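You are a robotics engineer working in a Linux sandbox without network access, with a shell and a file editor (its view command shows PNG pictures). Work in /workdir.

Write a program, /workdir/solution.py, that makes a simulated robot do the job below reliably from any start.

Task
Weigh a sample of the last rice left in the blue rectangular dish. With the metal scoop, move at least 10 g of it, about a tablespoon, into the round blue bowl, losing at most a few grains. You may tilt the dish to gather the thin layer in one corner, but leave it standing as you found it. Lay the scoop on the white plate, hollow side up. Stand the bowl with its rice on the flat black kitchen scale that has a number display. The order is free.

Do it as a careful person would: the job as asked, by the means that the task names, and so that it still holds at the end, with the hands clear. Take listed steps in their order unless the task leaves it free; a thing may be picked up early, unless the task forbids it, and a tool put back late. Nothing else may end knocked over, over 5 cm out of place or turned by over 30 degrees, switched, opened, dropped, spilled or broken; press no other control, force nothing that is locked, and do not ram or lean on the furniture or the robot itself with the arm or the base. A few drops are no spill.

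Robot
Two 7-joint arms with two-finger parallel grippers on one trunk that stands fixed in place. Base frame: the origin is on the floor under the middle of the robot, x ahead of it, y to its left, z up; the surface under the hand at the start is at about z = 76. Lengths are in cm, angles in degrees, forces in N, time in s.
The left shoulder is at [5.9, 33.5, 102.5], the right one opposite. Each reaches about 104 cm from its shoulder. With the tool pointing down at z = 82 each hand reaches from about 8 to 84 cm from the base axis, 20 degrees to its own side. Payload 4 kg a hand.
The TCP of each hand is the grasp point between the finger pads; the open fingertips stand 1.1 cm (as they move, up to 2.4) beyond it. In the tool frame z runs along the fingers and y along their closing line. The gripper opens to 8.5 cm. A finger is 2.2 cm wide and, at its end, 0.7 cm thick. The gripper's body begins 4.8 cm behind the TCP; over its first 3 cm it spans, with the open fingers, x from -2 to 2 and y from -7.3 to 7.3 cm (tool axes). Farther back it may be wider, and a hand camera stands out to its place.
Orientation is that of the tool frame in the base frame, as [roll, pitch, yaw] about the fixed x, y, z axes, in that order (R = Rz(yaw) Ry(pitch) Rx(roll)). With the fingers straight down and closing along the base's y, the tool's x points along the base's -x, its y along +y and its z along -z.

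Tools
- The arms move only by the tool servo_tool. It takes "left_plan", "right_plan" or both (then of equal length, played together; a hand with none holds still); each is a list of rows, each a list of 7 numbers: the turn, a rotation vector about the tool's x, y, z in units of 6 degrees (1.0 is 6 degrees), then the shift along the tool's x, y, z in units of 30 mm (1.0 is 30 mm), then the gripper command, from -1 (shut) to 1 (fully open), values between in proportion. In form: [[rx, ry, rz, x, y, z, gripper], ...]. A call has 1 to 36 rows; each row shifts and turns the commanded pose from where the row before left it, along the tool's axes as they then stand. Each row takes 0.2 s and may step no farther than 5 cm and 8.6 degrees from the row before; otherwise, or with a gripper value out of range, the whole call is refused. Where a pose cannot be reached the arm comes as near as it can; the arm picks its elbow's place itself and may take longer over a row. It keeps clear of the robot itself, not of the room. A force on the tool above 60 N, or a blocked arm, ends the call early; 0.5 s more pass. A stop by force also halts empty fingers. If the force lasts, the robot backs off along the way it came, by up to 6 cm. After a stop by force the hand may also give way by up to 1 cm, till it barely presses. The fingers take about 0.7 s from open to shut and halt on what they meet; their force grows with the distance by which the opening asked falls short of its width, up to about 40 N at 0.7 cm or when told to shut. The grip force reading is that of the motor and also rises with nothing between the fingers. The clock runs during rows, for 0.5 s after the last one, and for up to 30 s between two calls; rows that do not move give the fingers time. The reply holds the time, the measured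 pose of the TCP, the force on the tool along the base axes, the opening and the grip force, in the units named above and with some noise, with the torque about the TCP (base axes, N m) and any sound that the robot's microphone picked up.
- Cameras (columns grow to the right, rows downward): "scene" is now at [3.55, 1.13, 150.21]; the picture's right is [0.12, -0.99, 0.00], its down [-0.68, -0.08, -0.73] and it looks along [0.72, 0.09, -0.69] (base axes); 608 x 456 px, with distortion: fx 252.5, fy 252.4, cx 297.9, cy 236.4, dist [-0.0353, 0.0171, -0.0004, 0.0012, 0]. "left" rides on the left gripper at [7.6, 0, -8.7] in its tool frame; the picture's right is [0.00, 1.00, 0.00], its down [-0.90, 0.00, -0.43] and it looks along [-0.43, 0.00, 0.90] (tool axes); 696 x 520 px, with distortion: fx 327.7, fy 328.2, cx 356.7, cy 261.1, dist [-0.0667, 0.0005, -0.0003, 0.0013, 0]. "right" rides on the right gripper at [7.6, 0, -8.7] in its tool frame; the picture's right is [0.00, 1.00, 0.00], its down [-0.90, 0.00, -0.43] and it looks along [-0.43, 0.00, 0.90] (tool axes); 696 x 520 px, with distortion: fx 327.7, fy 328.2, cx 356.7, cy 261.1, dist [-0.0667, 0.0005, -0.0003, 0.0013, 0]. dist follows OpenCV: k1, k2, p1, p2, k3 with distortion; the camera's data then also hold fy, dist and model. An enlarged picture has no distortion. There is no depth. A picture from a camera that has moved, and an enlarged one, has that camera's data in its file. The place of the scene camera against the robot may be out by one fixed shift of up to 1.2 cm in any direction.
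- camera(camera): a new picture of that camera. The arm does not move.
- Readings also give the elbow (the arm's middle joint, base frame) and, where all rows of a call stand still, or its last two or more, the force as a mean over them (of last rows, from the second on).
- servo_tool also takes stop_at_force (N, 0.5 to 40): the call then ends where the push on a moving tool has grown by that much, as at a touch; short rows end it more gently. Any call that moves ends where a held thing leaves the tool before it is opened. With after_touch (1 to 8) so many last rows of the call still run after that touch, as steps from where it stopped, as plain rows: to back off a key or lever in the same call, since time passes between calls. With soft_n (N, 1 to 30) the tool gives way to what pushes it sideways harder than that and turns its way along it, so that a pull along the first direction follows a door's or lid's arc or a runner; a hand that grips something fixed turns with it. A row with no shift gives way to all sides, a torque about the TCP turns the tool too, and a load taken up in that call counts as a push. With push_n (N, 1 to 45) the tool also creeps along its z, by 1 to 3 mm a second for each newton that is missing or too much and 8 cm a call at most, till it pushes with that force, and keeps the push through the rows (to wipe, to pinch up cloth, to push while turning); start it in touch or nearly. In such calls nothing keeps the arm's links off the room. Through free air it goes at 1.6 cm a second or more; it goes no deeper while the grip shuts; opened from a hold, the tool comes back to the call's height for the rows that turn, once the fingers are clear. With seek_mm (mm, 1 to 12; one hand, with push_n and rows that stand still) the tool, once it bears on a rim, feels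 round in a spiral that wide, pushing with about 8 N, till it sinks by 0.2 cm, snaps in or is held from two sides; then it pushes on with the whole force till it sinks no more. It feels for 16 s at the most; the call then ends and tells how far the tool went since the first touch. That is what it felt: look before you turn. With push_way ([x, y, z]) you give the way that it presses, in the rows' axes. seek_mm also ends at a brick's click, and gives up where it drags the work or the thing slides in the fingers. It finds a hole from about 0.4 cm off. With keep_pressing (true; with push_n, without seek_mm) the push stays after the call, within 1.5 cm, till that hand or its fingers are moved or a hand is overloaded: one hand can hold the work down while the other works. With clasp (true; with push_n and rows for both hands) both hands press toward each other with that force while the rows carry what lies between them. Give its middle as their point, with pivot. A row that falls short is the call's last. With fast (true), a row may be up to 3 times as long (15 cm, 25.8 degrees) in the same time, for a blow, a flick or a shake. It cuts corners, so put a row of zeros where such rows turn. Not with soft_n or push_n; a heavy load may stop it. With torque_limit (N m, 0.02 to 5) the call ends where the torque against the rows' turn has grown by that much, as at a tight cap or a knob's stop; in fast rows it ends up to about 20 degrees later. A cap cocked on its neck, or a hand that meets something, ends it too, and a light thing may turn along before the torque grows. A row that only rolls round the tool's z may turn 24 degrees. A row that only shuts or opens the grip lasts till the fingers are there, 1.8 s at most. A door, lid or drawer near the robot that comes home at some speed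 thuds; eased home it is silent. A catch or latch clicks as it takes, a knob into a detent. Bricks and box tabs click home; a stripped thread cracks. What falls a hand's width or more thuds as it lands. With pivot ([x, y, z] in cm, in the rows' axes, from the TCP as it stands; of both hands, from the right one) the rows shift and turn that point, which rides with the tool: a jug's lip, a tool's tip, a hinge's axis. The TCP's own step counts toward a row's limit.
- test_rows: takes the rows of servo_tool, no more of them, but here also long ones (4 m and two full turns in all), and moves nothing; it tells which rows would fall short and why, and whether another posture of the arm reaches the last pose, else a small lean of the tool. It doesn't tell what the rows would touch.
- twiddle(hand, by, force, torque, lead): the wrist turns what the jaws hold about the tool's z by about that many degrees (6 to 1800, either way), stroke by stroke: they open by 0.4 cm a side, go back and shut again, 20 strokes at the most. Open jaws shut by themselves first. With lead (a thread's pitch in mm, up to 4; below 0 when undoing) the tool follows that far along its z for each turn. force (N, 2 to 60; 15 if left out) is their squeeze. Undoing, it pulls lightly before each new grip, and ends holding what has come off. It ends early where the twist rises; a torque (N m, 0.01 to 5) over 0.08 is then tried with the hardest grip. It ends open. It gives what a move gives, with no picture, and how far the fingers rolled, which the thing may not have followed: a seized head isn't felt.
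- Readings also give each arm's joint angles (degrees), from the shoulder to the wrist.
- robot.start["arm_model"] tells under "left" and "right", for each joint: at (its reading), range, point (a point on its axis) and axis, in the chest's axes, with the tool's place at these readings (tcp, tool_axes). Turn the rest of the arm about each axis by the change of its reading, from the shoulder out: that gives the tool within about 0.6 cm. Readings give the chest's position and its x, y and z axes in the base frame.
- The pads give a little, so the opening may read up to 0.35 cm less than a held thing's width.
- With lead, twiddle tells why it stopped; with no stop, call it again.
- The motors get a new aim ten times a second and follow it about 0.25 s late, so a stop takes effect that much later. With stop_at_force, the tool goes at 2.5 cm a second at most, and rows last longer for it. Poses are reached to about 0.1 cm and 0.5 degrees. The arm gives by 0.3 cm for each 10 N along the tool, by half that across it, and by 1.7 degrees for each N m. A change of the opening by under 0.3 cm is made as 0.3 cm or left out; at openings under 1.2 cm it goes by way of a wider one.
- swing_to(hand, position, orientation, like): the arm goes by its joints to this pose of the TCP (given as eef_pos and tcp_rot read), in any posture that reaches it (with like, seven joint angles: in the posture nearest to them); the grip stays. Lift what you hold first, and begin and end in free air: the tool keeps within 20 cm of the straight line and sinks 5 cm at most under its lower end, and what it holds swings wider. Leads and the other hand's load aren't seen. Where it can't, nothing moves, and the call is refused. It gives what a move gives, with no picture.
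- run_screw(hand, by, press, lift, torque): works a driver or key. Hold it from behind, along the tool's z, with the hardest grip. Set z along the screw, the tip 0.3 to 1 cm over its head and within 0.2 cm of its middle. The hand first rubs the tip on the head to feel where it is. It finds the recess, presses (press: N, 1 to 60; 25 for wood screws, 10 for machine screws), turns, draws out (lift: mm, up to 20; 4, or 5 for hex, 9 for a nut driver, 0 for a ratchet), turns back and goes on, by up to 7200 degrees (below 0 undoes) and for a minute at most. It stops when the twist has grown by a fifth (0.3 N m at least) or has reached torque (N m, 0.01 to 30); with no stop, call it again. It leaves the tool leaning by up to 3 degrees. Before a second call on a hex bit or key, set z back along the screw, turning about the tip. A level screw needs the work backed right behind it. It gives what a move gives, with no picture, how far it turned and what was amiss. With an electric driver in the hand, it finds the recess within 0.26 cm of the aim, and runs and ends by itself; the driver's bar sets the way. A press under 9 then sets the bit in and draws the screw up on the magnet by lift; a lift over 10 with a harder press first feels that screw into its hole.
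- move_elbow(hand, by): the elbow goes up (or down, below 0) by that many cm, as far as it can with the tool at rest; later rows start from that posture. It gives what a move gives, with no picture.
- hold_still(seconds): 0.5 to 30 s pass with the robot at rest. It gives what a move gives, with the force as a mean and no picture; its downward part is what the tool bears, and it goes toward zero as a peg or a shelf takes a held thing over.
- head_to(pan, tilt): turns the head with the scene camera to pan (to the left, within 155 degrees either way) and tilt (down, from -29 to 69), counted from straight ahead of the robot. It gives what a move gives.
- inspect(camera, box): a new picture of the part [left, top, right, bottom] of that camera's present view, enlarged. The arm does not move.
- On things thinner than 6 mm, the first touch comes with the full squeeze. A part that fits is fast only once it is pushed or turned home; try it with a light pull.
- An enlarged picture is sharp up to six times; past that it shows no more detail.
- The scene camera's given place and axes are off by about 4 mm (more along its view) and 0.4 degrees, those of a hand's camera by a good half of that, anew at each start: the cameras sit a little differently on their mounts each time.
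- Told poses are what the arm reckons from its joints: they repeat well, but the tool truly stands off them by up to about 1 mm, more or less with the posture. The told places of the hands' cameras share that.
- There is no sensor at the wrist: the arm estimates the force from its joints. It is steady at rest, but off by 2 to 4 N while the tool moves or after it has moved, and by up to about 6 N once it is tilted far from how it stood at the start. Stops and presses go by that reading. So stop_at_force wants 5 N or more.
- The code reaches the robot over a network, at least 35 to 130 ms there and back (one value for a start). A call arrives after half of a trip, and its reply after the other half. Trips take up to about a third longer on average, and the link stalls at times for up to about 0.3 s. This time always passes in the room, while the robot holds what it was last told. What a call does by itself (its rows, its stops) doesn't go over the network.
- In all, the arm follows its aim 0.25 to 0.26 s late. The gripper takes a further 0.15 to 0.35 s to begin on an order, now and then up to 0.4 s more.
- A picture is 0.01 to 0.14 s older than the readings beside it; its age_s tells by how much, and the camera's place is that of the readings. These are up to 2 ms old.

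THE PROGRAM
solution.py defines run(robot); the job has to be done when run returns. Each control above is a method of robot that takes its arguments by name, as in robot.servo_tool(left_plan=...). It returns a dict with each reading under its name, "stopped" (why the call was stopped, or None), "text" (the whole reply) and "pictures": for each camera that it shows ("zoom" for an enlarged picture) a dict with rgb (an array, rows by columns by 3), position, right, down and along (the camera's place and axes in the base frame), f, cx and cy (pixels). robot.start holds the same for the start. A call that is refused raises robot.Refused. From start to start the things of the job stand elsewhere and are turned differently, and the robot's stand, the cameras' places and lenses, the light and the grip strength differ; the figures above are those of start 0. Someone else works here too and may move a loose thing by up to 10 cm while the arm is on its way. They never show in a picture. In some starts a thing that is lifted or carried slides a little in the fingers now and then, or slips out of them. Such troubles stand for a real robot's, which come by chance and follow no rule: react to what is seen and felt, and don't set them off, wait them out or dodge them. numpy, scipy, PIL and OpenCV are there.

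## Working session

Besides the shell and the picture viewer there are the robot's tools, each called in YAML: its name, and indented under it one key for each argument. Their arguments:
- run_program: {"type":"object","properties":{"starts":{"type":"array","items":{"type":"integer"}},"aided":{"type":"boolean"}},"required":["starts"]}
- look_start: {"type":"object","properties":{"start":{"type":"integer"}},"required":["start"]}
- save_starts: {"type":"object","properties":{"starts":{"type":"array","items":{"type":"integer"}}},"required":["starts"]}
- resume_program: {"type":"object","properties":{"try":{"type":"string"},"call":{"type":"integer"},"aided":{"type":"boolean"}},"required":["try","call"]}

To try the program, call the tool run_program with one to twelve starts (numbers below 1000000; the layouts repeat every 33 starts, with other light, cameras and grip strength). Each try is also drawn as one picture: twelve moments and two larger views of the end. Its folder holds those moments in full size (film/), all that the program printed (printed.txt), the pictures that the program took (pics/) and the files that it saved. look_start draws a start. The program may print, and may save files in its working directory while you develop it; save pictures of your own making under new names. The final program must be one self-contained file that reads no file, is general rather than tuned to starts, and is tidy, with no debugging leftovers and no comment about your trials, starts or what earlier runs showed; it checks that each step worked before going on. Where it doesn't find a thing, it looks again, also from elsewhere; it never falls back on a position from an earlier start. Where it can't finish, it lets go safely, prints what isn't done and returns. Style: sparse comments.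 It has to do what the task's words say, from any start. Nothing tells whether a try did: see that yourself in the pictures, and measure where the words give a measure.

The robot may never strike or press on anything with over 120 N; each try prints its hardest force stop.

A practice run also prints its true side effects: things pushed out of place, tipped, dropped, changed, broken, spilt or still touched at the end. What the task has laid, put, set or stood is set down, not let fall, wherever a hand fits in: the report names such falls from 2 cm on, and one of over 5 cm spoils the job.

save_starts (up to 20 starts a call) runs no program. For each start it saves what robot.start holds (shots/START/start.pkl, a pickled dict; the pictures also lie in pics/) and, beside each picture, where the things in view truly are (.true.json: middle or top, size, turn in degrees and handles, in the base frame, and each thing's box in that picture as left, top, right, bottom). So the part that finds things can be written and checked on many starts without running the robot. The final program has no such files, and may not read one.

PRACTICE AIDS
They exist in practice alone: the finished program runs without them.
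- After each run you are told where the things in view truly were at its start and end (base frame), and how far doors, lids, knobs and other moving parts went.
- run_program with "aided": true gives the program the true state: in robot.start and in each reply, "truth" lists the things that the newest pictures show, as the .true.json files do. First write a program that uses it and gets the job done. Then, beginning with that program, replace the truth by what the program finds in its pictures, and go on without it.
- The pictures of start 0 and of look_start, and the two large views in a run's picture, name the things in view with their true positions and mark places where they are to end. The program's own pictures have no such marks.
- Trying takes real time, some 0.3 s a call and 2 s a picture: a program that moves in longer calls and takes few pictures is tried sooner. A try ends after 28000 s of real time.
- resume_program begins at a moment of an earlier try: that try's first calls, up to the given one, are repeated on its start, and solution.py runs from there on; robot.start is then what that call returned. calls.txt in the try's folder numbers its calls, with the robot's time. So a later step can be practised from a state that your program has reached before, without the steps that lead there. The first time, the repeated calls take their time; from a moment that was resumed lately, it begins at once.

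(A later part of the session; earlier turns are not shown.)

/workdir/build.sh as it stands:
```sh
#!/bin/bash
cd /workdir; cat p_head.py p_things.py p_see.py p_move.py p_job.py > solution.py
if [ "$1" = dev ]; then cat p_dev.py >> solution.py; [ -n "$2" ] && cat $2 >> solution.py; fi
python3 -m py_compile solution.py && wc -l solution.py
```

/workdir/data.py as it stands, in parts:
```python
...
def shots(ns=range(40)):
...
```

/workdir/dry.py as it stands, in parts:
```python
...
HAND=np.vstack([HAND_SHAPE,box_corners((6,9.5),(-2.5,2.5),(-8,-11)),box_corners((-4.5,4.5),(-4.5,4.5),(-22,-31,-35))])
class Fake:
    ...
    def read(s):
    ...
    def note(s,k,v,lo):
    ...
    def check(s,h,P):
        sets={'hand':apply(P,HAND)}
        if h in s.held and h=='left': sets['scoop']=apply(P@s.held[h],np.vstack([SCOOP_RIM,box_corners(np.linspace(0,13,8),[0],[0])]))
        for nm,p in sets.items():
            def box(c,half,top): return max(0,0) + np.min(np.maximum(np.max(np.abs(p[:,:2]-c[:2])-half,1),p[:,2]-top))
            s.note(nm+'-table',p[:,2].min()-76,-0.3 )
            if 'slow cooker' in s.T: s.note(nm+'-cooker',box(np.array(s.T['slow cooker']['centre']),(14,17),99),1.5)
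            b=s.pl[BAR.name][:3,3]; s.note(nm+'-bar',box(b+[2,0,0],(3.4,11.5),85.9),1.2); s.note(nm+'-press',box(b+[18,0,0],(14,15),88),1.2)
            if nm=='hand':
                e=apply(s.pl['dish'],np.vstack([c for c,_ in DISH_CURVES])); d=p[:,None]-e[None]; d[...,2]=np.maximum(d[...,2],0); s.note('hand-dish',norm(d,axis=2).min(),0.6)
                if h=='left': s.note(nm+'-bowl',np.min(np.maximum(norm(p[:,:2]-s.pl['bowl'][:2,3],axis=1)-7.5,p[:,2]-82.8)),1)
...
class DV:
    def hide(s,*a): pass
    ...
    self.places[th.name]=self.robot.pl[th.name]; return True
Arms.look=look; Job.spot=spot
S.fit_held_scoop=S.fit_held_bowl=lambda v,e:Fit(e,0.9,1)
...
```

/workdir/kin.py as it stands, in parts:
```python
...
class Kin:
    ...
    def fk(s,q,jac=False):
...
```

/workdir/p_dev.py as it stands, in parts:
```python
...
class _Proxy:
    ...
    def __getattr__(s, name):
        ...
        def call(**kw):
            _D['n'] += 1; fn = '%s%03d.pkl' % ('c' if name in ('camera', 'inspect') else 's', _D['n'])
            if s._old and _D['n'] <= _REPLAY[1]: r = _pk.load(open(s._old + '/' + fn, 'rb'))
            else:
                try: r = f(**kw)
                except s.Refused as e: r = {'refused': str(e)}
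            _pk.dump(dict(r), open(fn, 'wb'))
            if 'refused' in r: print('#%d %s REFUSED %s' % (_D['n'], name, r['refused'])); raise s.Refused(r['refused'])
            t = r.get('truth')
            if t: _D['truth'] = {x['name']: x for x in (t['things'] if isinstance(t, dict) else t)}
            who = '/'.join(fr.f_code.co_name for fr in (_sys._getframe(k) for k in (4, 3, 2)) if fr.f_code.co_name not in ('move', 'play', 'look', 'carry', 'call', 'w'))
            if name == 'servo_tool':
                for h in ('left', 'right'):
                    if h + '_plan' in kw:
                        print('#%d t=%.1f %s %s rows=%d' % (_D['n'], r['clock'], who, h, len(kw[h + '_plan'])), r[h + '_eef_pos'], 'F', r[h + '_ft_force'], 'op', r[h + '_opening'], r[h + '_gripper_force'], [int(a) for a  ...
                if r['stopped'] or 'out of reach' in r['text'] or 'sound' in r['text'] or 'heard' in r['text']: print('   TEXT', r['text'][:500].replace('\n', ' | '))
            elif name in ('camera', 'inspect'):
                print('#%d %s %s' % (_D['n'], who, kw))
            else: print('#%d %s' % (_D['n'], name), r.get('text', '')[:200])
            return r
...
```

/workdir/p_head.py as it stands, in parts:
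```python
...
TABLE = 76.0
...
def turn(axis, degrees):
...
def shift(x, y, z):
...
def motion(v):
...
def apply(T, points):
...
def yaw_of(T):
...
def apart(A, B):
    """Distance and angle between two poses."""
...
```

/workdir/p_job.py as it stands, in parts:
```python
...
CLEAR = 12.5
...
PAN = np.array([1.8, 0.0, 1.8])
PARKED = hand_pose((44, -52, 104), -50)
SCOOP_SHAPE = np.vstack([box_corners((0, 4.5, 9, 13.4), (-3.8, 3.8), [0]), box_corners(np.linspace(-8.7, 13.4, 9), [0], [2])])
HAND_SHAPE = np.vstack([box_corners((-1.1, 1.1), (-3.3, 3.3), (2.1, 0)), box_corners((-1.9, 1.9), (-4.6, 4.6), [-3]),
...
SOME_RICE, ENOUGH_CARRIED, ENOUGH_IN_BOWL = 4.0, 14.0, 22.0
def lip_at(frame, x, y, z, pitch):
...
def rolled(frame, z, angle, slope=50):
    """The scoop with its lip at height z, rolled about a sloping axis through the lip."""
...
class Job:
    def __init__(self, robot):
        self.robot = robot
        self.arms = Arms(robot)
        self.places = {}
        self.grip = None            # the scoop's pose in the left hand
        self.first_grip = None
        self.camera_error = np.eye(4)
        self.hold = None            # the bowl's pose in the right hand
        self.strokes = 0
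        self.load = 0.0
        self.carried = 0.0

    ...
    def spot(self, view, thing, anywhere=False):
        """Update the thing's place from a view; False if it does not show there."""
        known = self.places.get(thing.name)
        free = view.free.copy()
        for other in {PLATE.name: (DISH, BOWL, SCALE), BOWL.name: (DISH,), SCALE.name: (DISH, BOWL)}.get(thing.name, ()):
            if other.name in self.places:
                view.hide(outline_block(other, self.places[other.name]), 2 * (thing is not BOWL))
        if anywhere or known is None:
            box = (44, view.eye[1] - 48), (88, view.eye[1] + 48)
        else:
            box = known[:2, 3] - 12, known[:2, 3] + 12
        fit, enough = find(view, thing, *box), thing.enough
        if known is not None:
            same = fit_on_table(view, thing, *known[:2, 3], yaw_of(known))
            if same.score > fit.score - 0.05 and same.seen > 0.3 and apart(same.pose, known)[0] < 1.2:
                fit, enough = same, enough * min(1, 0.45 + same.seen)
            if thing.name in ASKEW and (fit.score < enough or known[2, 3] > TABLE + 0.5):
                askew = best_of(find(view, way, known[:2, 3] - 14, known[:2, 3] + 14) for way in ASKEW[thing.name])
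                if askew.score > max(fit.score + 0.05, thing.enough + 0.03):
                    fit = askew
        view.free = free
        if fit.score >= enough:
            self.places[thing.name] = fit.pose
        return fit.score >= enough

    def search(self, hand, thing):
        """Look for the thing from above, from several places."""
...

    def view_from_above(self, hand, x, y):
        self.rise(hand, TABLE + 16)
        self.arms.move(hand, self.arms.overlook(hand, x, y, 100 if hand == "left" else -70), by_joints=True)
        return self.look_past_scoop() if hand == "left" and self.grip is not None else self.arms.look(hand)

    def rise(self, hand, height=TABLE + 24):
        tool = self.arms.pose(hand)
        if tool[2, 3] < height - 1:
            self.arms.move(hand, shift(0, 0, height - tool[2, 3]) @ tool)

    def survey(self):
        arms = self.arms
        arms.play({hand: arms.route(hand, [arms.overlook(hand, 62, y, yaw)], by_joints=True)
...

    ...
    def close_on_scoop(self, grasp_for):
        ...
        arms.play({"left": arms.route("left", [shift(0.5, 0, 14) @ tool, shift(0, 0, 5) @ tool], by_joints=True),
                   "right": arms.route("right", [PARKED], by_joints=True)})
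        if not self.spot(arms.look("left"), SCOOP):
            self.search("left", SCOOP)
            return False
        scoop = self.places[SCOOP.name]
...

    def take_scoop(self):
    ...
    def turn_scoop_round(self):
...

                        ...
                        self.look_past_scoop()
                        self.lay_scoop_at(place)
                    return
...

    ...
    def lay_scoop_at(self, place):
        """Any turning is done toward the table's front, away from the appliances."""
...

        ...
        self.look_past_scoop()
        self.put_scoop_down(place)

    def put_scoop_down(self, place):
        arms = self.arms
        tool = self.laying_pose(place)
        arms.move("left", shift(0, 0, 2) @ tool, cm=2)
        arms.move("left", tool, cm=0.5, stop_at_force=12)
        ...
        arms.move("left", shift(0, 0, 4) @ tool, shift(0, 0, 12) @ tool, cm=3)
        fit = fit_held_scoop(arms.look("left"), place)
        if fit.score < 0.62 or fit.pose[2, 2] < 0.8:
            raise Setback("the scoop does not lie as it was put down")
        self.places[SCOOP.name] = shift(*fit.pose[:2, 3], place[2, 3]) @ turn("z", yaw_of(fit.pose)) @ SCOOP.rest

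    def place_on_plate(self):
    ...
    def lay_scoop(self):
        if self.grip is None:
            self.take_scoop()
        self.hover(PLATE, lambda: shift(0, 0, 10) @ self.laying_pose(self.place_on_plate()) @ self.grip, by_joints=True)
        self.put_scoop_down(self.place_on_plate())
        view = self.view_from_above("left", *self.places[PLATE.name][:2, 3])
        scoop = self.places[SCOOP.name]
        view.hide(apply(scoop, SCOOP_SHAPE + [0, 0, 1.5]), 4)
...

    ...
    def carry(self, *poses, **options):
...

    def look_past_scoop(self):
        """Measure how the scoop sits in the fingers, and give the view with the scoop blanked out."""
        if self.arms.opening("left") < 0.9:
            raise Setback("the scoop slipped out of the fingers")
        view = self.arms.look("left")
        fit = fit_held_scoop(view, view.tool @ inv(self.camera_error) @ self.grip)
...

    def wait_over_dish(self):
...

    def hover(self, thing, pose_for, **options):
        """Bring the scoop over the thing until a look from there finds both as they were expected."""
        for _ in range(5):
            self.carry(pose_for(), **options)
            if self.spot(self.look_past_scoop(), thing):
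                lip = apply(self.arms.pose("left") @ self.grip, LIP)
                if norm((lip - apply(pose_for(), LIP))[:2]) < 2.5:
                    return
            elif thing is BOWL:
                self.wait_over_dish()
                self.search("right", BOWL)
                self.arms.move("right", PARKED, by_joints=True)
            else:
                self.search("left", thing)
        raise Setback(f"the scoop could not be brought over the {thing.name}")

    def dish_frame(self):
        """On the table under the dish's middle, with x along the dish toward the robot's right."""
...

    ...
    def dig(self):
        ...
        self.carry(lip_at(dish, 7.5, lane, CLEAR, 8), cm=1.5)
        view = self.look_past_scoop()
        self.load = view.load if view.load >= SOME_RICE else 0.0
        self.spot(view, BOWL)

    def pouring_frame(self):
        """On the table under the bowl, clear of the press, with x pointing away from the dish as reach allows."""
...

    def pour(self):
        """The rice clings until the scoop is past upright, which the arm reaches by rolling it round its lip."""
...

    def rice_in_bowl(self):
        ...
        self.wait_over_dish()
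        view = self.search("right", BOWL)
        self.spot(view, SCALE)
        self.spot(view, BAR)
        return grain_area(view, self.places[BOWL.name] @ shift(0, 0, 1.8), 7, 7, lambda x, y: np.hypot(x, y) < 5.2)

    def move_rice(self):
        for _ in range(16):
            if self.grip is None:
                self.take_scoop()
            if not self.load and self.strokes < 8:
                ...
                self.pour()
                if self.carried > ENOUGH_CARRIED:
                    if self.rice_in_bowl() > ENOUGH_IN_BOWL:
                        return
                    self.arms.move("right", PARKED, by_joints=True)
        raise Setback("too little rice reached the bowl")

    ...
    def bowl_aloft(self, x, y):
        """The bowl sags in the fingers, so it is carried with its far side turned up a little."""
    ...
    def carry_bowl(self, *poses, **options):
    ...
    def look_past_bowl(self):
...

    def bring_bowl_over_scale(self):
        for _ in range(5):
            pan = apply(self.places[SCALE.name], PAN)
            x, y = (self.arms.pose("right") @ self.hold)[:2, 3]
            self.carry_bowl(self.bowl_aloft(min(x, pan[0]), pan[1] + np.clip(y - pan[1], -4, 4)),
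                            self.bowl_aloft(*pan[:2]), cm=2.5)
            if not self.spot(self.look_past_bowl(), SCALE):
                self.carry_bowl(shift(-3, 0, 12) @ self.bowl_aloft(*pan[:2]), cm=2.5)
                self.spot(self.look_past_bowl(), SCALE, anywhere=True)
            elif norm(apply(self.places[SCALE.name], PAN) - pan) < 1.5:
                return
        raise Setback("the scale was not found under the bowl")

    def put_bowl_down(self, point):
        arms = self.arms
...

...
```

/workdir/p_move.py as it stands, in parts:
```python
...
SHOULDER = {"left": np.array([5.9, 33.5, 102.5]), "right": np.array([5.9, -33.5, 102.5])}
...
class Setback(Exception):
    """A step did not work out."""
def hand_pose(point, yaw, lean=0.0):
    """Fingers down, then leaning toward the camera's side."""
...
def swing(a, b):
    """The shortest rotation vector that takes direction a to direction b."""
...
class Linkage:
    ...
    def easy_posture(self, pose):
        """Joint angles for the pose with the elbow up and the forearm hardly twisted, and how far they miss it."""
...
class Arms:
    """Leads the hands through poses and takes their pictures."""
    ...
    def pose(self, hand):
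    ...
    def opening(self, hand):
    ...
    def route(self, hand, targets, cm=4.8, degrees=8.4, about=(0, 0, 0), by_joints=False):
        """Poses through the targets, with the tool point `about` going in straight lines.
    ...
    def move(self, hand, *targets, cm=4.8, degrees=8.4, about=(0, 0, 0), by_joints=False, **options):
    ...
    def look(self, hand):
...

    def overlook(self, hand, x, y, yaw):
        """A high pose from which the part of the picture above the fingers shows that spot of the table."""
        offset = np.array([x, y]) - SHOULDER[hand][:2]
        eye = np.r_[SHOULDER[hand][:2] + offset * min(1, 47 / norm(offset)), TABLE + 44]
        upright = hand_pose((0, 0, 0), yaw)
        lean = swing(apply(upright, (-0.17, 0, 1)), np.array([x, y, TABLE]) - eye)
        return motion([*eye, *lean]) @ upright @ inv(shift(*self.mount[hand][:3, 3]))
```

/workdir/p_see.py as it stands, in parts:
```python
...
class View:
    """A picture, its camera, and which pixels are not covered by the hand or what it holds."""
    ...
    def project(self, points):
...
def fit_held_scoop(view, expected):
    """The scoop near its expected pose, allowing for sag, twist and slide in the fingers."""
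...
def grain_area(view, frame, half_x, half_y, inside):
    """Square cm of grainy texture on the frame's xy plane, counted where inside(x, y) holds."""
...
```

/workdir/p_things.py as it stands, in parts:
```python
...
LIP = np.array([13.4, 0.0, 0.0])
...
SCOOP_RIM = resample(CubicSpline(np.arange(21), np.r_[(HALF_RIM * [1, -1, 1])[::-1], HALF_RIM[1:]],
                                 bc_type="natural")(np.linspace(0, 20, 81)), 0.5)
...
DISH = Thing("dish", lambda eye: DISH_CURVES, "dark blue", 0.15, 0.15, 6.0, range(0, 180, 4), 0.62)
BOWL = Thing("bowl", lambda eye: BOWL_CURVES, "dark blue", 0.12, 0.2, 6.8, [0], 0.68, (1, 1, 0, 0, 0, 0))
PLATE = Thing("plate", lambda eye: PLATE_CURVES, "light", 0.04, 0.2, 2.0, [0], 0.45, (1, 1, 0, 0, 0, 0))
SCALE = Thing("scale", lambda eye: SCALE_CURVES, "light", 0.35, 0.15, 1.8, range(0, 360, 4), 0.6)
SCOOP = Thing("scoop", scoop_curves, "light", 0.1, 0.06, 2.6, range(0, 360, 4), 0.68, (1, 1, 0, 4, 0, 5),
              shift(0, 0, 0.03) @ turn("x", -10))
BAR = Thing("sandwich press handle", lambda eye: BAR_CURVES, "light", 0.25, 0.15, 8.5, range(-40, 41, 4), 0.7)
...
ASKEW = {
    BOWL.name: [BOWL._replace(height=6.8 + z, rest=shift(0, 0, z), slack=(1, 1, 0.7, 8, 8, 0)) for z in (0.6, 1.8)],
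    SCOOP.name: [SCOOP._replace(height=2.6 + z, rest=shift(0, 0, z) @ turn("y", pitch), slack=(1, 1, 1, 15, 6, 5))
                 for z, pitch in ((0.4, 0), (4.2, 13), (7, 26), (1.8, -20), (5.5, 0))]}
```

View /workdir/v/a.png

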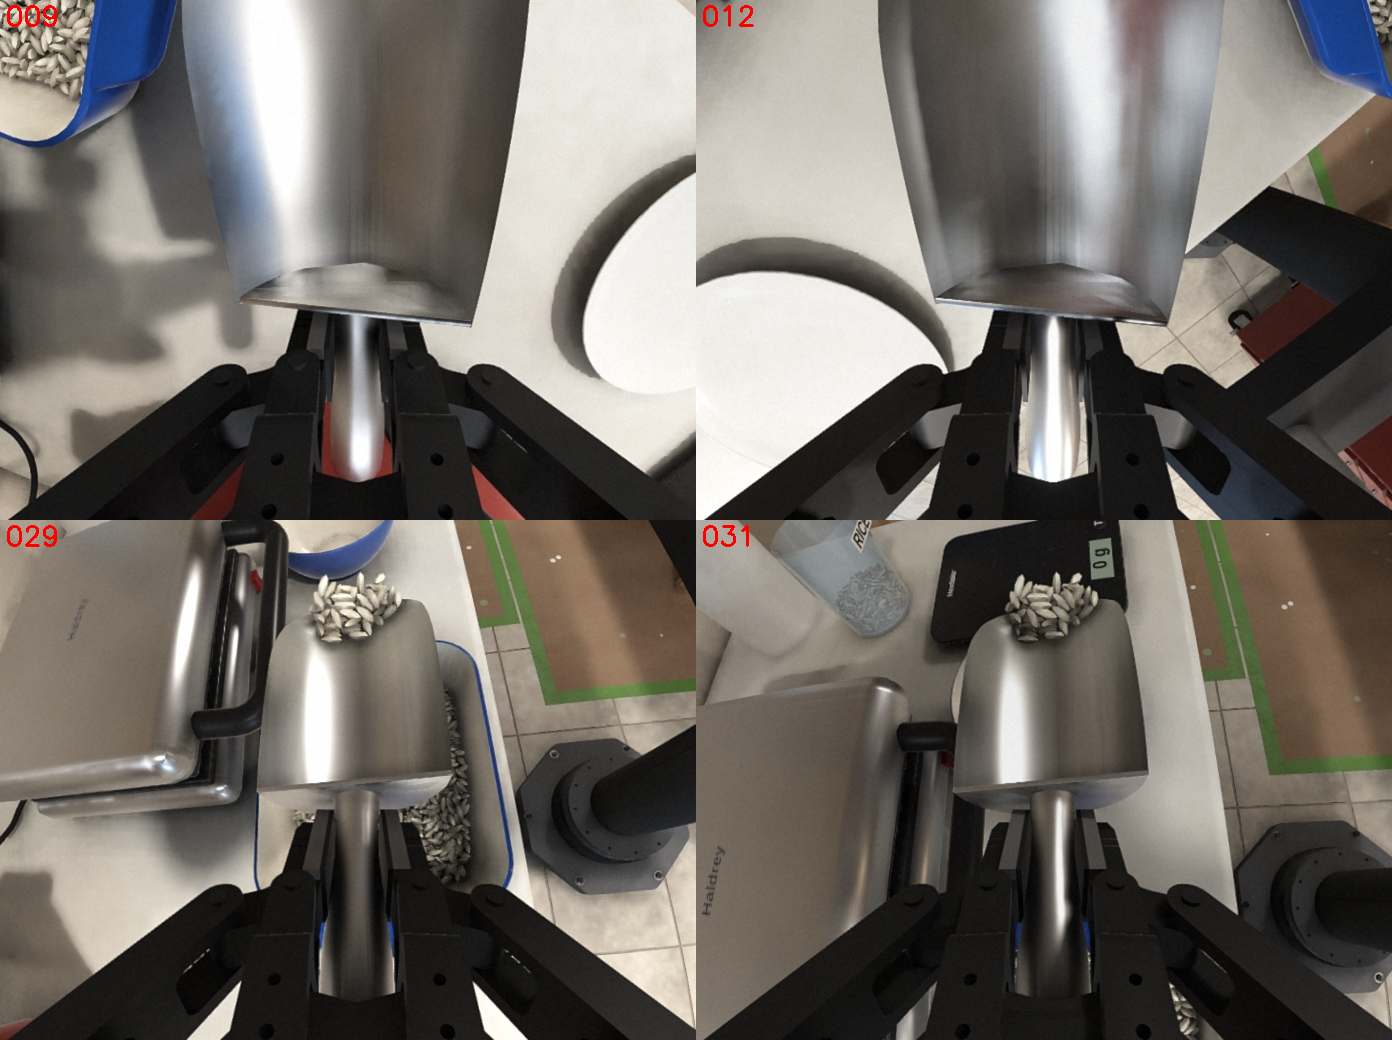

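```bash
cd /workdir && cp p_job.py v/p_job_014.py && python3 - <<'EOF'
import re
def sub(fn, a, b, n=1):
    s=open(fn).read(); assert s.count(a)==n, (fn, a[:60], s.count(a)); open(fn,'w').write(s.replace(a,b))
sub('p_move.py', '''    def overlook(self, hand, x, y, yaw):
        """A high pose from which the part of the picture above the fingers shows that spot of the table."""
        offset = np.array([x, y]) - SHOULDER[hand][:2]
        eye = np.r_[SHOULDER[hand][:2] + offset * min(1, 47 / norm(offset)), TABLE + 44]
        upright = hand_pose((0, 0, 0), yaw)
        lean = swing(apply(upright, (-0.17, 0, 1)), np.array([x, y, TABLE]) - eye)
        return motion([*eye, *lean]) @ upright @ inv(shift(*self.mount[hand][:3, 3]))
''', '''    def enlarge(self, hand, view, point, radius):
        """A close picture of what lies within that radius of a point in the view."""
        height, width = view.free.shape
        half = np.array([width / height, 1]) * radius * view.focal[0] / norm(view.eye - point)
        middle = np.clip(view.project(point), half, (width, height) - half)
        box = [int(v) for v in (*middle - half, *middle + half)]
        return View(self.robot.inspect(camera=hand, box=box)["pictures"]["zoom"])

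    def aim(self, hand, eye, point, yaw):
        """The pose with the camera at eye and the point in the part of the picture above the fingers."""
        upright = hand_pose((0, 0, 0), yaw)
        lean = swing(apply(upright, (-0.17, 0, 1)), np.subtract(point, eye))
        return motion([*eye, *lean]) @ upright @ inv(shift(*self.mount[hand][:3, 3]))

    def overlook(self, hand, x, y, yaw):
        offset = np.array([x, y]) - SHOULDER[hand][:2]
        eye = np.r_[SHOULDER[hand][:2] + offset * min(1, 47 / norm(offset)), TABLE + 44]
        return self.aim(hand, eye, (x, y, TABLE), yaw)
''')
J='p_job.py'
sub(J, 'PARKED = hand_pose((44, -52, 104), -50)\n', '')
sub(J, '''        self.places = {}
''', '''        self.places = {}
        self.unmoved = None         # the thing that a search has just found in its old place
''')
sub(J, 'if thing.name in ASKEW and (fit.score < enough or known[2, 3] > TABLE + 0.5):', 'if thing.name in ASKEW and (known[2, 3] > TABLE + 0.5 or anywhere and fit.score < enough):')
sub(J, '''    def view_from_above(self, hand, x, y):
        self.rise(hand, TABLE + 16)
''', '''    def in_sight(self, hand, view, thing):
        """Follow the thing in a close view; False if the hand had to go and search for it."""
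        before, trusted = self.places[thing.name], self.unmoved is thing
        self.unmoved = None
        if self.spot(view, thing) or trusted:
            return True
        self.search(hand, thing)
        if apart(before, self.places[thing.name])[0] < 2:
            self.unmoved = thing
        return False

    def view_from_above(self, hand, x, y):
        if hand == "right" and self.hold is not None:
            self.carry_bowl(shift(-5, 0, 12) @ self.bowl_aloft(x, y), cm=2.5)
            return self.look_past_bowl()
        if hand == "right" and self.grip is not None:
            self.wait_over_dish()
        self.rise(hand, TABLE + 16)
''')
sub(J, '''    def survey(self):''', '''    def lookout(self):
        """From here the right hand sees into the bowl and leaves room for the scoop."""
        bowl = self.places[BOWL.name][:3, 3]
        return self.arms.aim("right", bowl + [-10, -19, 45], bowl, -70)

    def survey(self):''')
sub(J, '''arms.route("right", [PARKED], by_joints=True)})
        if not self.spot(arms.look("left"), SCOOP):
            self.search("left", SCOOP)
            return False''', '''arms.route("right", [self.lookout()], by_joints=True)})
        if not self.in_sight("left", arms.look("left"), SCOOP):
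            return False''')
sub(J, '''                        self.look_past_scoop()
                        self.lay_scoop_at(place)''', '''                        self.lay_scoop_at(place)''')
sub(J, '''        self.look_past_scoop()
        self.put_scoop_down(place)

    def put_scoop_down(self, place):
        arms = self.arms
''', '''        self.put_scoop_down(place)

    def put_scoop_down(self, place):
        arms = self.arms
        self.feel_scoop()
''')
sub(J, '''        fit = fit_held_scoop(arms.look("left"), place)
        if fit.score < 0.62 or fit.pose[2, 2] < 0.8:
            raise Setback("the scoop does not lie as it was put down")
        self.places[SCOOP.name] = shift(*fit.pose[:2, 3], place[2, 3]) @ turn("z", yaw_of(fit.pose)) @ SCOOP.rest
''', '')
sub(J, '''            self.take_scoop()
        self.hover(PLATE''', '''            self.take_scoop()
        if self.load:
            self.hover(DISH, lambda: lip_at(self.dish_frame(), 2, -1, CLEAR, 8), cm=2, degrees=4)
            self.tip_out(self.dish_frame() @ shift(2, -1, 0))
        self.hover(PLATE''')
sub(J, '''        view = self.view_from_above("left", *self.places[PLATE.name][:2, 3])
''', '''        view = self.search("left", SCOOP)
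''')
sub(J, '''    def look_past_scoop(self):
        """Measure how the scoop sits in the fingers, and give the view with the scoop blanked out."""
        if self.arms.opening("left") < 0.9:
            raise Setback("the scoop slipped out of the fingers")
''', '''    def feel_scoop(self):
        if self.arms.opening("left") < 0.9:
            raise Setback("the scoop slipped out of the fingers")

    def look_past_scoop(self):
        """Measure how the scoop sits in the fingers, and give the view with the scoop blanked out."""
        self.feel_scoop()
''')
s=open(J).read()
a=s.index('    def hover(self'); b=s.index('    def dish_frame')
s=s[:a]+'''    def hover(self, thing, pose_for, **options):
        """Bring the scoop over the thing until a look finds both as they were expected."""
        arms = self.arms
        for _ in range(6):
            if apart(arms.pose("right"), self.lookout())[0] > 2:
                arms.move("right", self.lookout(), by_joints=True)
            self.carry(pose_for(), **options)
            hand, view = "left", self.look_past_scoop()
            scoop = arms.pose("left") @ self.grip
            if thing is BOWL:
                hand, view = "right", arms.look("right")
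                view.hide(apply(scoop, np.vstack([SCOOP_RIM, SCOOP_SHAPE])), 6)
            if self.in_sight(hand, view, thing) and norm((apply(scoop, LIP) - apply(pose_for(), LIP))[:2]) < 2.5:
                return
        raise Setback(f"the scoop could not be brought over the {thing.name}")

'''+s[b:]
a=s.index('    def pour(self'); b=s.index('    def move_rice')
s=s[:a]+'''    def tip_out(self, frame):
        """The rice clings until the scoop is past upright, which the arm reaches by rolling it round its lip."""
        self.carry(*(rolled(frame, 6.5 - angle / 90, angle) for angle in range(0, 176, 25)), cm=3)
        self.carry(rolled(frame, 6.5, 175, 40), rolled(frame, 9.5, 175, 18), cm=2, degrees=4)
        remains = self.look_past_scoop().load
        self.carry(rolled(frame, CLEAR, 175))
        if remains > self.load / 2:
            raise Setback("the rice did not leave the scoop")
        self.load = 0.0

    def pour(self):
        load = self.load
        self.hover(BOWL, lambda: lip_at(self.pouring_frame(), 0, 0, CLEAR, 8), cm=2, degrees=4)
        self.tip_out(self.pouring_frame())
        self.carried += load

    def rice_in_bowl(self):
        """Square cm of rice in the bowl, seen by the right hand while the scoop waits over the dish."""
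        self.wait_over_dish()
        view = self.arms.look("right")
        if not self.spot(view, BOWL):
            view = self.search("right", BOWL)
        floor = self.places[BOWL.name] @ shift(0, 0, 1.8)
        close = self.arms.enlarge("right", view, floor[:3, 3], 12)
        return grain_area(close, floor, 7, 7, lambda x, y: np.hypot(x, y) < 5.2)

'''+s[b:]
a=s.index('    def bring_bowl_over_scale'); b=s.index('    def put_bowl_down')
s=s[:a]+'''    def bring_bowl_over_scale(self):
        for _ in range(6):
            pan = apply(self.places[SCALE.name], PAN)
            x, y = (self.arms.pose("right") @ self.hold)[:2, 3]
            self.carry_bowl(self.bowl_aloft(min(x, pan[0]), pan[1] + np.clip(y - pan[1], -4, 4)),
                            self.bowl_aloft(*pan[:2]), cm=2.5)
            if self.in_sight("right", self.look_past_bowl(), SCALE):
                if norm(apply(self.places[SCALE.name], PAN) - pan) < 1.5:
                    return
        raise Setback("the scale was not found under the bowl")

'''+s[b:]
open(J,'w').write(s)
sub(J, '''        view = self.look_past_scoop()
        self.load = view.load if view.load >= SOME_RICE else 0.0
        self.spot(view, BOWL)
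''', '''        load = self.look_past_scoop().load
        self.load = load if load >= SOME_RICE else 0.0
''')
sub(J, '''                if self.carried > ENOUGH_CARRIED:
                    if self.rice_in_bowl() > ENOUGH_IN_BOWL:
                        return
                    self.arms.move("right", PARKED, by_joints=True)
''', '''                if self.carried > ENOUGH_CARRIED and self.rice_in_bowl() > ENOUGH_IN_BOWL:
                    return
''')
sub(J, '''        for _ in range(5):
            before = self.places[BOWL.name]
            arms.move("right", before @ grasp @ shift(0, 0, -14), before @ grasp @ shift(0, 0, -6), by_joints=True)
            if not self.spot(arms.look("right"), BOWL):
                self.search("right", BOWL)
            elif apart(before, self.places[BOWL.name])[0] < 1.5:
                break
''', '''        view = self.search("right", BOWL)
        self.spot(view, SCALE)
        self.spot(view, BAR)
        for _ in range(6):
            before = self.places[BOWL.name]
            arms.move("right", before @ grasp @ shift(0, 0, -14), before @ grasp @ shift(0, 0, -6), by_joints=True)
            if self.in_sight("right", arms.look("right"), BOWL) and apart(before, self.places[BOWL.name])[0] < 1.5:
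                break
''')
sub('p_dev.py', '''            t = r.get('truth')
''', '''            if r.get('clock', 0) > globals().get('_LIMIT', 200) and name == 'servo_tool': raise RuntimeError('dev time limit')
            t = r.get('truth')
''')
sub('dry.py', "Arms.look=look;", "Arms.look=look; Arms.enlarge=lambda *a:None;")
sub('dry.py', """        sets={'hand':apply(P,HAND)}
""", """        sets={'hand':apply(P,HAND)}
        o='left' if h=='right' else 'right'; s.note('hands',norm(sets['hand'][:,None]-apply(s.K[o].fk(s.q[o]),HAND)[None],axis=2).min(),14)
""")
EOF
./build.sh && python3 dry.py "[12]" v | cut -c1-170
```

```text
1121 solution.py
== 12 scoop [57.8 31.6] 0 dish [59. 12.] bowl [ 54.7 -14.5] plate [57.1 51.8] bar [66.1 -2. ]
survey left 12 [ 60.8  32.7 111.6] [151. -49.  94.  51.  55. 109. 148.] 0.0
survey right 12 [ 60.  -23.6 111.6] [ -6.  34. -32.  51.  16.  95. 161.] 0.0
take_scoop/close_on_scoop left 34 [54.7 31.9 83.6] [155. -44. 149. 144. -15. -55.  26.] 0.0
take_scoop/close_on_scoop right 34 [ 49.  -34.9 110.3] [-44.  19. -27.  84. -24.  82. 136.] 0.0
take_scoop/close_on_scoop left 4 [54.7 31.9 78.6] [156. -55. 152. 144. -11. -66.  26.] 0.0
take_scoop/close_on_scoop left 1 [54.7 31.9 78.6] [156. -55. 152. 144. -11. -66.  26.] 0
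move_rice/take_scoop left 5 [55.  31.9 91.6] [150. -25. 145. 141. -21. -34.  27.] 0.0
dig/hover left 17 [58.4 25.9 97.6] [133. -48. 108.  87.  25.  61.  75.] 4.8
move_rice/dig left 3 [58.4 25.4 91.9] [148. -44. 121.  91.  37.  59.  63.] 0.0
move_rice/dig left 22 [58.4 19.7 85.9] [133. -67. 109.  98.  30.  41.  75.] 0.0
move_rice/dig left 6 [58.4 20.4 93.4] [131. -62. 103.  94.  26.  49.  74.] 0.0
pour/hover left 11 [55.5  0.2 93.4] [155. -56. 110.  96.  26.  35.  59.] 0.0
pour/tip_out left 23 [54.7 -9.6 96. ] [175. -54. 135.  77. -23.  51. -79.] 0.0
pour/tip_out left 9 [55.1 -2.3 95.4] [153. -78. 118.  85. -31.  51. -48.] 0.0
pour/tip_out left 4 [ 54.7  -9.6 104. ] [175. -48. 134.  71. -22.  59. -86.] 0.0
dig/hover left 34 [56.1 25.9 97.6] [129. -64.  83.  92.  50.  73.  53.] 2.4
move_rice/dig left 3 [56.1 25.4 91.9] [140. -58.  94.  95.  59.  74.  44.] 0.0
move_rice/dig left 22 [56.1 19.7 85.9] [129. -82.  89. 102.  59.  53.  52.] 0.0
move_rice/dig left 6 [56.1 20.4 93.4] [128. -76.  82.  99.  52.  60.  52.] 0.0
pour/hover left 11 [55.5  0.2 93.4] [153. -71.  90.  96.  58.  48.  35.] 0.0
pour/tip_out left 23 [54.7 -9.6 96. ] [169. -60. 121.  77.  -5.  48. -92.] 0.0
pour/tip_out left 9 [55.1 -2.3 95.4] [150. -87. 104.  85.  -9.  46. -65.] 0.0
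pour/tip_out left 4 [ 54.7  -9.6 104. ] [170. -54. 119.  71.  -6.  57. -97.] 0.0
rice_in_bowl/wait_over_dish left 36 [57.9 30.5 96.6] [125. -63.  90.  88.  41.  70.  67.] 3.7
lay_scoop/hover left 30 [50.5 56.  89.5] [109. -38. 161. 111. -58.  46. 133.] 7.8
lay_scoop/put_scoop_down left 5 [50.5 56.  81.5] [108. -49. 159. 112. -64.  38. 146.] 0.0
lay_scoop/put_scoop_down left 4 [50.5 56.  79.5] [107. -52. 159. 112. -65.  36. 150.] 0.0
lay_scoop/put_scoop_down left 1 [50.5 56.  79.5] [107. -52. 159. 112. -65.  36. 150.] 0
lay_scoop/put_scoop_down left 5 [50.5 56.  91.5] [109. -36. 161. 110. -56.  48. 130.] 0.0
search/view_from_above left 16 [ 48.8  58.8 110.4] [130. -25. 162.  65.  -2.  89. 115.] 0.0
search/view_from_above right 4 [ 52.9 -21.6 110.1] [-10.  22. -26.  73.  -1.  82.  98.] 0.0
weigh/take_bowl right 7 [ 45.8 -14.5  87.4] [ 20.  23. -15. 118.  32.  29.  31.] 0.0
weigh/take_bowl right 5 [ 47.6 -14.5  81.7] [ 24.  31.  -7. 119.  39.  19.  24.] 0.0
weigh/take_bowl right 1 [ 47.6 -14.5  81.7] [ 24.  31.  -7. 119.  39.  19.  24.] 0
weigh/take_bowl right 5 [ 47.6 -14.5  86.2] [ 30.  24.  -2. 122.  43.  19.  19.] 0.0
weigh/bring_bowl_over_scale right 13 [ 59.5 -36.   86.2] [-22.  33. -26. 109.  38.  21.  60.] 0.0
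weigh/put_bowl_down right 1 [ 59.5 -36.   84.7] [-23.  38. -29. 103.  35.  30.  64.] 0.0
weigh/put_bowl_down right 4 [ 59.5 -36.   83.2] [-22.  39. -27. 104.  36.  28.  62.] 0.0
weigh/put_bowl_down right 1 [ 59.5 -36.   83.2] [-22.  39. -27. 104.  36.  28.  62.] 0
weigh/put_bowl_down right 3 [ 56.  -36.   94.7] [-32.  26. -39. 102.  25.  42.  72.] 0.0
search/view_from_above right 5 [ 57.9 -41.1 111.2] [-46.  29. -53.  70.  15.  78. 111.] 0.0
   t=105 take_scoop/close_on_scoop bend 5.9; take_scoop/close_on_scoop j4 left 0.9; dig/hover j4 left 0.0; dig/hover reach -4.8; dig/hover bend 6.8; rice_in_bowl/wait_ove
```

```bash
cd /workdir && python3 - <<'EOF'
import numpy as np
from data import shots
np.set_printoptions(precision=0,suppress=True,linewidth=200)
for n,st,T in shots(range(40)):
    print(n,np.array(st['left_joint angles']),np.array(st['left_eef_pos']),np.array(st['left_elbow']),np.array(st['right_joint angles']),np.array(st['right_eef_pos']))
print(st['arm_model']['left']['range'],st['arm_model']['right']['range'])
EOF
```

```text
0 [-15.  23. -39.  86.  15.  76. 155.] [ 49.  24. 103.] [ 21.  38. 141.] [ -8.  33. -46.  81.  24.  76. 141.] [ 52. -17.  99.]
1 [ -6.  23. -31.  83.  12.  77. 155.] [ 50.  22. 103.] [ 22.  35. 141.] [ -8.  18. -44.  88.  13.  79. 143.] [ 43. -16. 106.]
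2 [ -8.  17. -24.  83.   7.  81. 164.] [ 48.  26. 107.] [ 18.  35. 143.] [  9.  20. -28.  80.   9.  82. 143.] [ 44. -12. 107.]
3 [-12.  25. -40.  83.  16.  78. 152.] [ 50.  22. 104.] [ 23.  37. 141.] [-30.  26. -56.  93.  22.  73. 150.] [ 47. -27. 100.]
4 [ -17.   23.   28.   72.  -11.   88. -136.] [ 45.  60. 109.] [ 22.  39. 141.] [-45.  31. -82.  85.  31.  91. 144.] [ 45. -30. 109.]
5 [ -3.  20. -22.  84.   7.  78. 161.] [ 49.  24. 105.] [ 20.  34. 142.] [-16.  31. -51.  85.  24.  76. 143.] [ 50. -21. 100.]
6 [-12.  24. -34.  90.  14.  71. 155.] [ 49.  24. 100.] [ 22.  37. 141.] [-21.  33. -62.  80.  29.  83. 140.] [ 50. -21. 104.]
7 [ -9.  20. -29.  81.  10.  81. 159.] [ 49.  24. 107.] [ 20.  36. 142.] [-17.  30. -52.  82.  23.  79. 144.] [ 50. -21. 103.]
8 [-34.  28. -65.  88.  25.  80. 148.] [ 47.  27. 104.] [ 21.  44. 140.] [  6.  22. -34.  82.  12.  80. 140.] [ 45. -12. 105.]
9 [-27.  25. -58.  81.  21.  86. 150.] [ 48.  26. 108.] [ 21.  42. 141.] [ -2.  20. -40.  85.  13.  80. 142.] [ 44. -14. 106.]
10 [-19.  25. -42.  92.  17.  70. 153.] [ 48.  25. 100.] [ 22.  39. 141.] [ -2.  20. -40.  86.  13.  78. 142.] [ 44. -15. 105.]
11 [ -4.  19. -42.  85.  13.  80. 142.] [ 43.  15. 106.] [ 20.  35. 142.] [-24.  31. -64.  80.  28.  86. 142.] [ 49. -22. 106.]
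12 [140. -46.  83.  89.  46.  96. 126.] [ 48.  26. 105.] [ 30.  52. 132.] [  5.  23. -36.  84.  13.  77. 138.] [ 45. -11. 104.]
13 [ -5.  18. -41.  86.  12.  80. 143.] [ 43.  16. 106.] [ 19.  35. 142.] [-15.  29. -50.  80.  22.  80. 145.] [ 50. -20. 103.]
14 [ -1.  18. -36.  85.  11.  80. 144.] [ 43.  15. 107.] [ 19.  34. 143.] [-24.  27. -53.  90.  22.  74. 148.] [ 48. -25. 101.]
15 [ -7.  21. -29.  83.  10.  79. 158.] [ 49.  23. 105.] [ 21.  35. 142.] [ 23.  23. -14.  79.   6.  78. 142.] [ 45.  -8. 104.]
16 [-18.  32. -52.  87.  26.  74. 142.] [50. 21. 99.] [ 27.  40. 138.] [-16.  32. -50.  89.  25.  71. 143.] [ 50. -21.  98.]
17 [ -9.  20. -48.  84.  14.  83. 141.] [ 43.  16. 108.] [ 19.  36. 142.] [-28.  30. -65.  81.  27.  86. 144.] [ 49. -24. 106.]
18 [-34.  42. -69.  79.  39.  84. 146.] [ 54.  31. 100.] [ 29.  49. 134.] [  2.  32. -35.  75.  18.  78. 143.] [ 53. -14. 101.]
19 [-19.  31. -54.  87.  26.  74. 142.] [ 50.  22. 100.] [ 26.  41. 139.] [-22.  29. -57.  83.  24.  81. 145.] [ 49. -23. 104.]
20 [-14.  31. -50.  80.  23.  80. 143.] [ 51.  20. 103.] [ 26.  39. 139.] [ -8.  31. -45.  77.  22.  81. 143.] [ 51. -17. 103.]
21 [-28.  36. -54.  81.  28.  78. 154.] [ 54.  31. 100.] [ 27.  45. 137.] [ -7.  34. -45.  82.  24.  74. 141.] [ 52. -17.  99.]
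22 [-18.  29. -54.  79.  23.  83. 145.] [ 50.  22. 105.] [ 24.  40. 140.] [-13.  32. -50.  84.  25.  75. 142.] [ 51. -19. 100.]
23 [  0.  30. -33.  80.  16.  74. 146.] [ 52.  16. 100.] [ 27.  34. 139.] [-24.  34. -64.  85.  31.  80. 139.] [ 50. -22. 102.]
24 [-22.  36. -46.  80.  26.  75. 155.] [56. 29. 98.] [ 28.  43. 137.] [ 12.  22. -27.  77.  10.  84. 141.] [ 45. -10. 107.]
25 [-32.  46. -72.  80.  44.  85. 142.] [55. 30. 99.] [ 31.  49. 132.] [-12.  17. -48.  86.  13.  82. 144.] [ 43. -17. 108.]
26 [-38.  27. -68.  86.  25.  83. 148.] [ 47.  28. 106.] [ 20.  45. 140.] [  1.  21. -38.  82.  13.  81. 140.] [ 44. -13. 106.]
27 [-16.  36. -63.  76.  32.  86. 135.] [ 51.  18. 104.] [ 29.  40. 137.] [-40.  31. -78.  83.  31.  90. 143.] [ 47. -28. 108.]
28 [-15.  31. -51.  83.  25.  77. 142.] [ 50.  20. 101.] [ 26.  39. 139.] [-15.  33. -50.  87.  26.  72. 141.] [ 50. -20.  98.]
29 [  1.  17. -34.  84.  10.  82. 145.] [ 43.  15. 108.] [ 18.  34. 143.] [-15.  32. -49.  87.  25.  72. 142.] [ 50. -20.  98.]
30 [ -1.  31. -38.  75.  19.  80. 144.] [ 52.  15. 102.] [ 27.  34. 139.] [-30.  34. -58.  88.  29.  75. 149.] [ 51. -29.  99.]
31 [-31.  51. -79.  79.  50.  89. 137.] [56. 29. 98.] [ 33.  51. 129.] [ -5.  19. -44.  82.  13.  84. 141.] [ 43. -15. 108.]
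32 [ -6.  20. -25.  86.   9.  75. 160.] [ 49.  24. 103.] [ 20.  35. 142.] [-15.  31. -55.  78.  25.  84. 142.] [ 51. -20. 105.]
33 [ -0.  16. -33.  84.   9.  82. 147.] [ 43.  16. 108.] [ 18.  34. 143.] [ -8.  33. -45.  82.  23.  74. 141.] [ 52. -17.  99.]
34 [-28.  26. -59.  86.  23.  81. 149.] [ 48.  26. 105.] [ 22.  42. 140.] [-14.  28. -48.  78.  21.  83. 146.] [ 50. -20. 105.]
35 [-29.  25. -58.  84.  21.  82. 150.] [ 48.  26. 106.] [ 21.  42. 141.] [-14.  32. -50.  84.  25.  75. 141.] [ 51. -19. 100.]
36 [ -0.  16. -33.  84.   9.  82. 147.] [ 43.  16. 108.] [ 17.  34. 143.] [-25.  31. -59.  89.  27.  75. 143.] [ 49. -24. 100.]
37 [ 13.  21. -25.  78.   9.  83. 142.] [ 45.  11. 107.] [ 20.  30. 142.] [-32.  40. -62.  81.  35.  80. 149.] [ 54. -32.  99.]
38 [-24.  38. -70.  84.  35.  83. 134.] [ 50.  21. 102.] [ 29.  44. 136.] [-22.  32. -58.  87.  27.  76. 142.] [ 49. -22. 100.]
39 [ -8.  22. -28.  89.  11.  72. 158.] [ 49.  24. 101.] [ 21.  36. 142.] [-12.  30. -49.  76.  22.  84. 144.] [ 51. -19. 105.]
[[-175.0, 175.0], [-126.0, 126.0], [-175.0, 175.0], [2.0, 145.0], [-175.0, 175.0], [-117.0, 117.0], [-175.0, 175.0]] [[-175.0, 175.0], [-126.0, 126.0], [-175.0, 175.0], [2.0, 145.0], [-175.0, 175.0], [-117.0, 117.0], [-175.0, 175.0]]
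```

```bash
cd /workdir && cat > e1.py <<'EOF'

def _experiment(robot):
    job = Job(robot); arms = job.arms
    def sw(pose):
        like, miss = arms.linkage['left'].easy_posture(pose)
        print('like', like, miss)
        try:
            arms.reading = robot.swing_to(hand='left', position=[float(v) for v in pose[:3, 3]], orientation=[float(v) for v in Rotation.from_matrix(pose[:3, :3]).as_euler('xyz', degrees=True)], like=[float(v) for v in like])
            print(arms.reading['clock'], arms.reading['left_joint angles'], arms.reading['left_eef_pos'], arms.reading['stopped'])
            return arms.reading['left_joint angles'][1] > 0
        except robot.Refused as e:
            return False
    if sw(arms.overlook('left', 62, 32, 4)): return
    high = hand_pose((40, 33, 120), 0)
    if sw(high): return
    arms.move('left', high); print(arms.reading['left_joint angles'])
    if sw(high): return
    arms.reading = robot.move_elbow(hand='left', by=30); print(arms.reading['left_joint angles'])
    sw(high)
EOF
./build.sh dev e1.py
```

```text
1204 solution.py
```

run_program:
  starts: [12]
  aided: true

```text
start 12: the program ran to its end; ended at 7 s after 2 calls; force stops 0; side effects: none; picture: runs/015_start12/film.png
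truly, at the start (base frame, cm): flour scoop middle [60.0, 32.0, 78.1], turned 180.0 degrees; oven dish middle [59.0, 12.0, 79.0], turned 90.0 degrees; cereal bowl middle [54.7, -14.5, 79.4], turned -140.0 degrees; side plate middle [57.1, 51.8, 77.0], turned 97.0 degrees; kitchen scale pan top [66.6, -36.0, 77.8], turned -90.0 degrees; sandwich press switch middle [70.7, -13.0, 78.8], turned to -7.0 degrees (shut -7.0, open 7.0); kitchen scale tare button middle [56.2, -41.5, 77.9], slid to -0.0 (shut 0.0, open 0.2); kitchen scale middle [64.8, -36.0, 76.9], turned -90.0 degrees; slow cooker heat dial middle [76.1, 46.0, 81.2], turned to 210.0 degrees (shut 210.0, open 0.0); sandwich press plate middle [82.1, -2.0, 85.3], turned to -0.0 degrees (shut 0.0, open 100.0)
truly, at the end (base frame, cm): flour scoop middle [60.0, 32.0, 78.1], turned 180.0 degrees; oven dish middle [59.0, 12.0, 79.0], turned 90.0 degrees; cereal bowl middle [54.7, -14.5, 79.4], turned -140.0 degrees; side plate middle [57.1, 51.8, 77.0], turned 97.0 degrees; kitchen scale pan top [66.6, -36.0, 77.8], turned -90.0 degrees; slow cooker lid middle [89.1, 46.0, 96.5], turned -90.0 degrees; sandwich press switch middle [70.7, -13.0, 78.8], turned to -7.0 degrees (shut -7.0, open 7.0); slow cooker heat dial middle [76.1, 46.0, 81.2], turned to 210.0 degrees (shut 210.0, open 0.0); kitchen scale tare button middle [56.2, -41.5, 77.9], slid to -0.0 (shut 0.0, open 0.2); kitchen scale middle [64.8, -36.0, 76.9], turned -90.0 degrees; slow cooker middle [89.1, 46.0, 85.0], turned -90.0 degrees; sandwich press plate middle [82.1, -2.0, 85.3], turned to -0.0 degrees (shut 0.0, open 100.0)
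truly, parts that move: sandwich press switch turns from -7 (shut) to 7 (open) degrees: -7 at the start, -7 to -7 on the way, -7 at the end; kitchen scale tare button slides from 0 (shut) to 2 (open) mm: -0 at the start, -0 to -0 on the way, -0 at the end; slow cooker heat dial turns from 210 (shut) to 0 (open) degrees: 210 at the start, 210 to 210 on the way, 210 at the end; sandwich press plate turns from 0 (shut) to 100 (open) degrees: -0 at the start, -0 to -0 on the way, -0 at the end
like [ -2.32  32.59  -4.44  49.21   1.5   96.17 175.  ] 0.0008063520832991926
#1 swing_to clock: 7.2
left_eef_pos: [60.8, 32.67, 111.54]
left_tcp_rot: [-178.9, 2.0, -176.2]
left_ft_force: [0.9, -1.5, -1.3]
left_torque: [0.35, -0.02, -0.01]
left_opening: 8.53
left_gripper_force: 0.1
left_jo
7.2 [-1.8, 32.6, -3.3, 49.3, 0.8, 96.1, 175.4] [60.8, 32.67, 111.54] None
END
#2 <module>/run {'camera': 'scene', 'box': [330, 130, 608, 338]}
```

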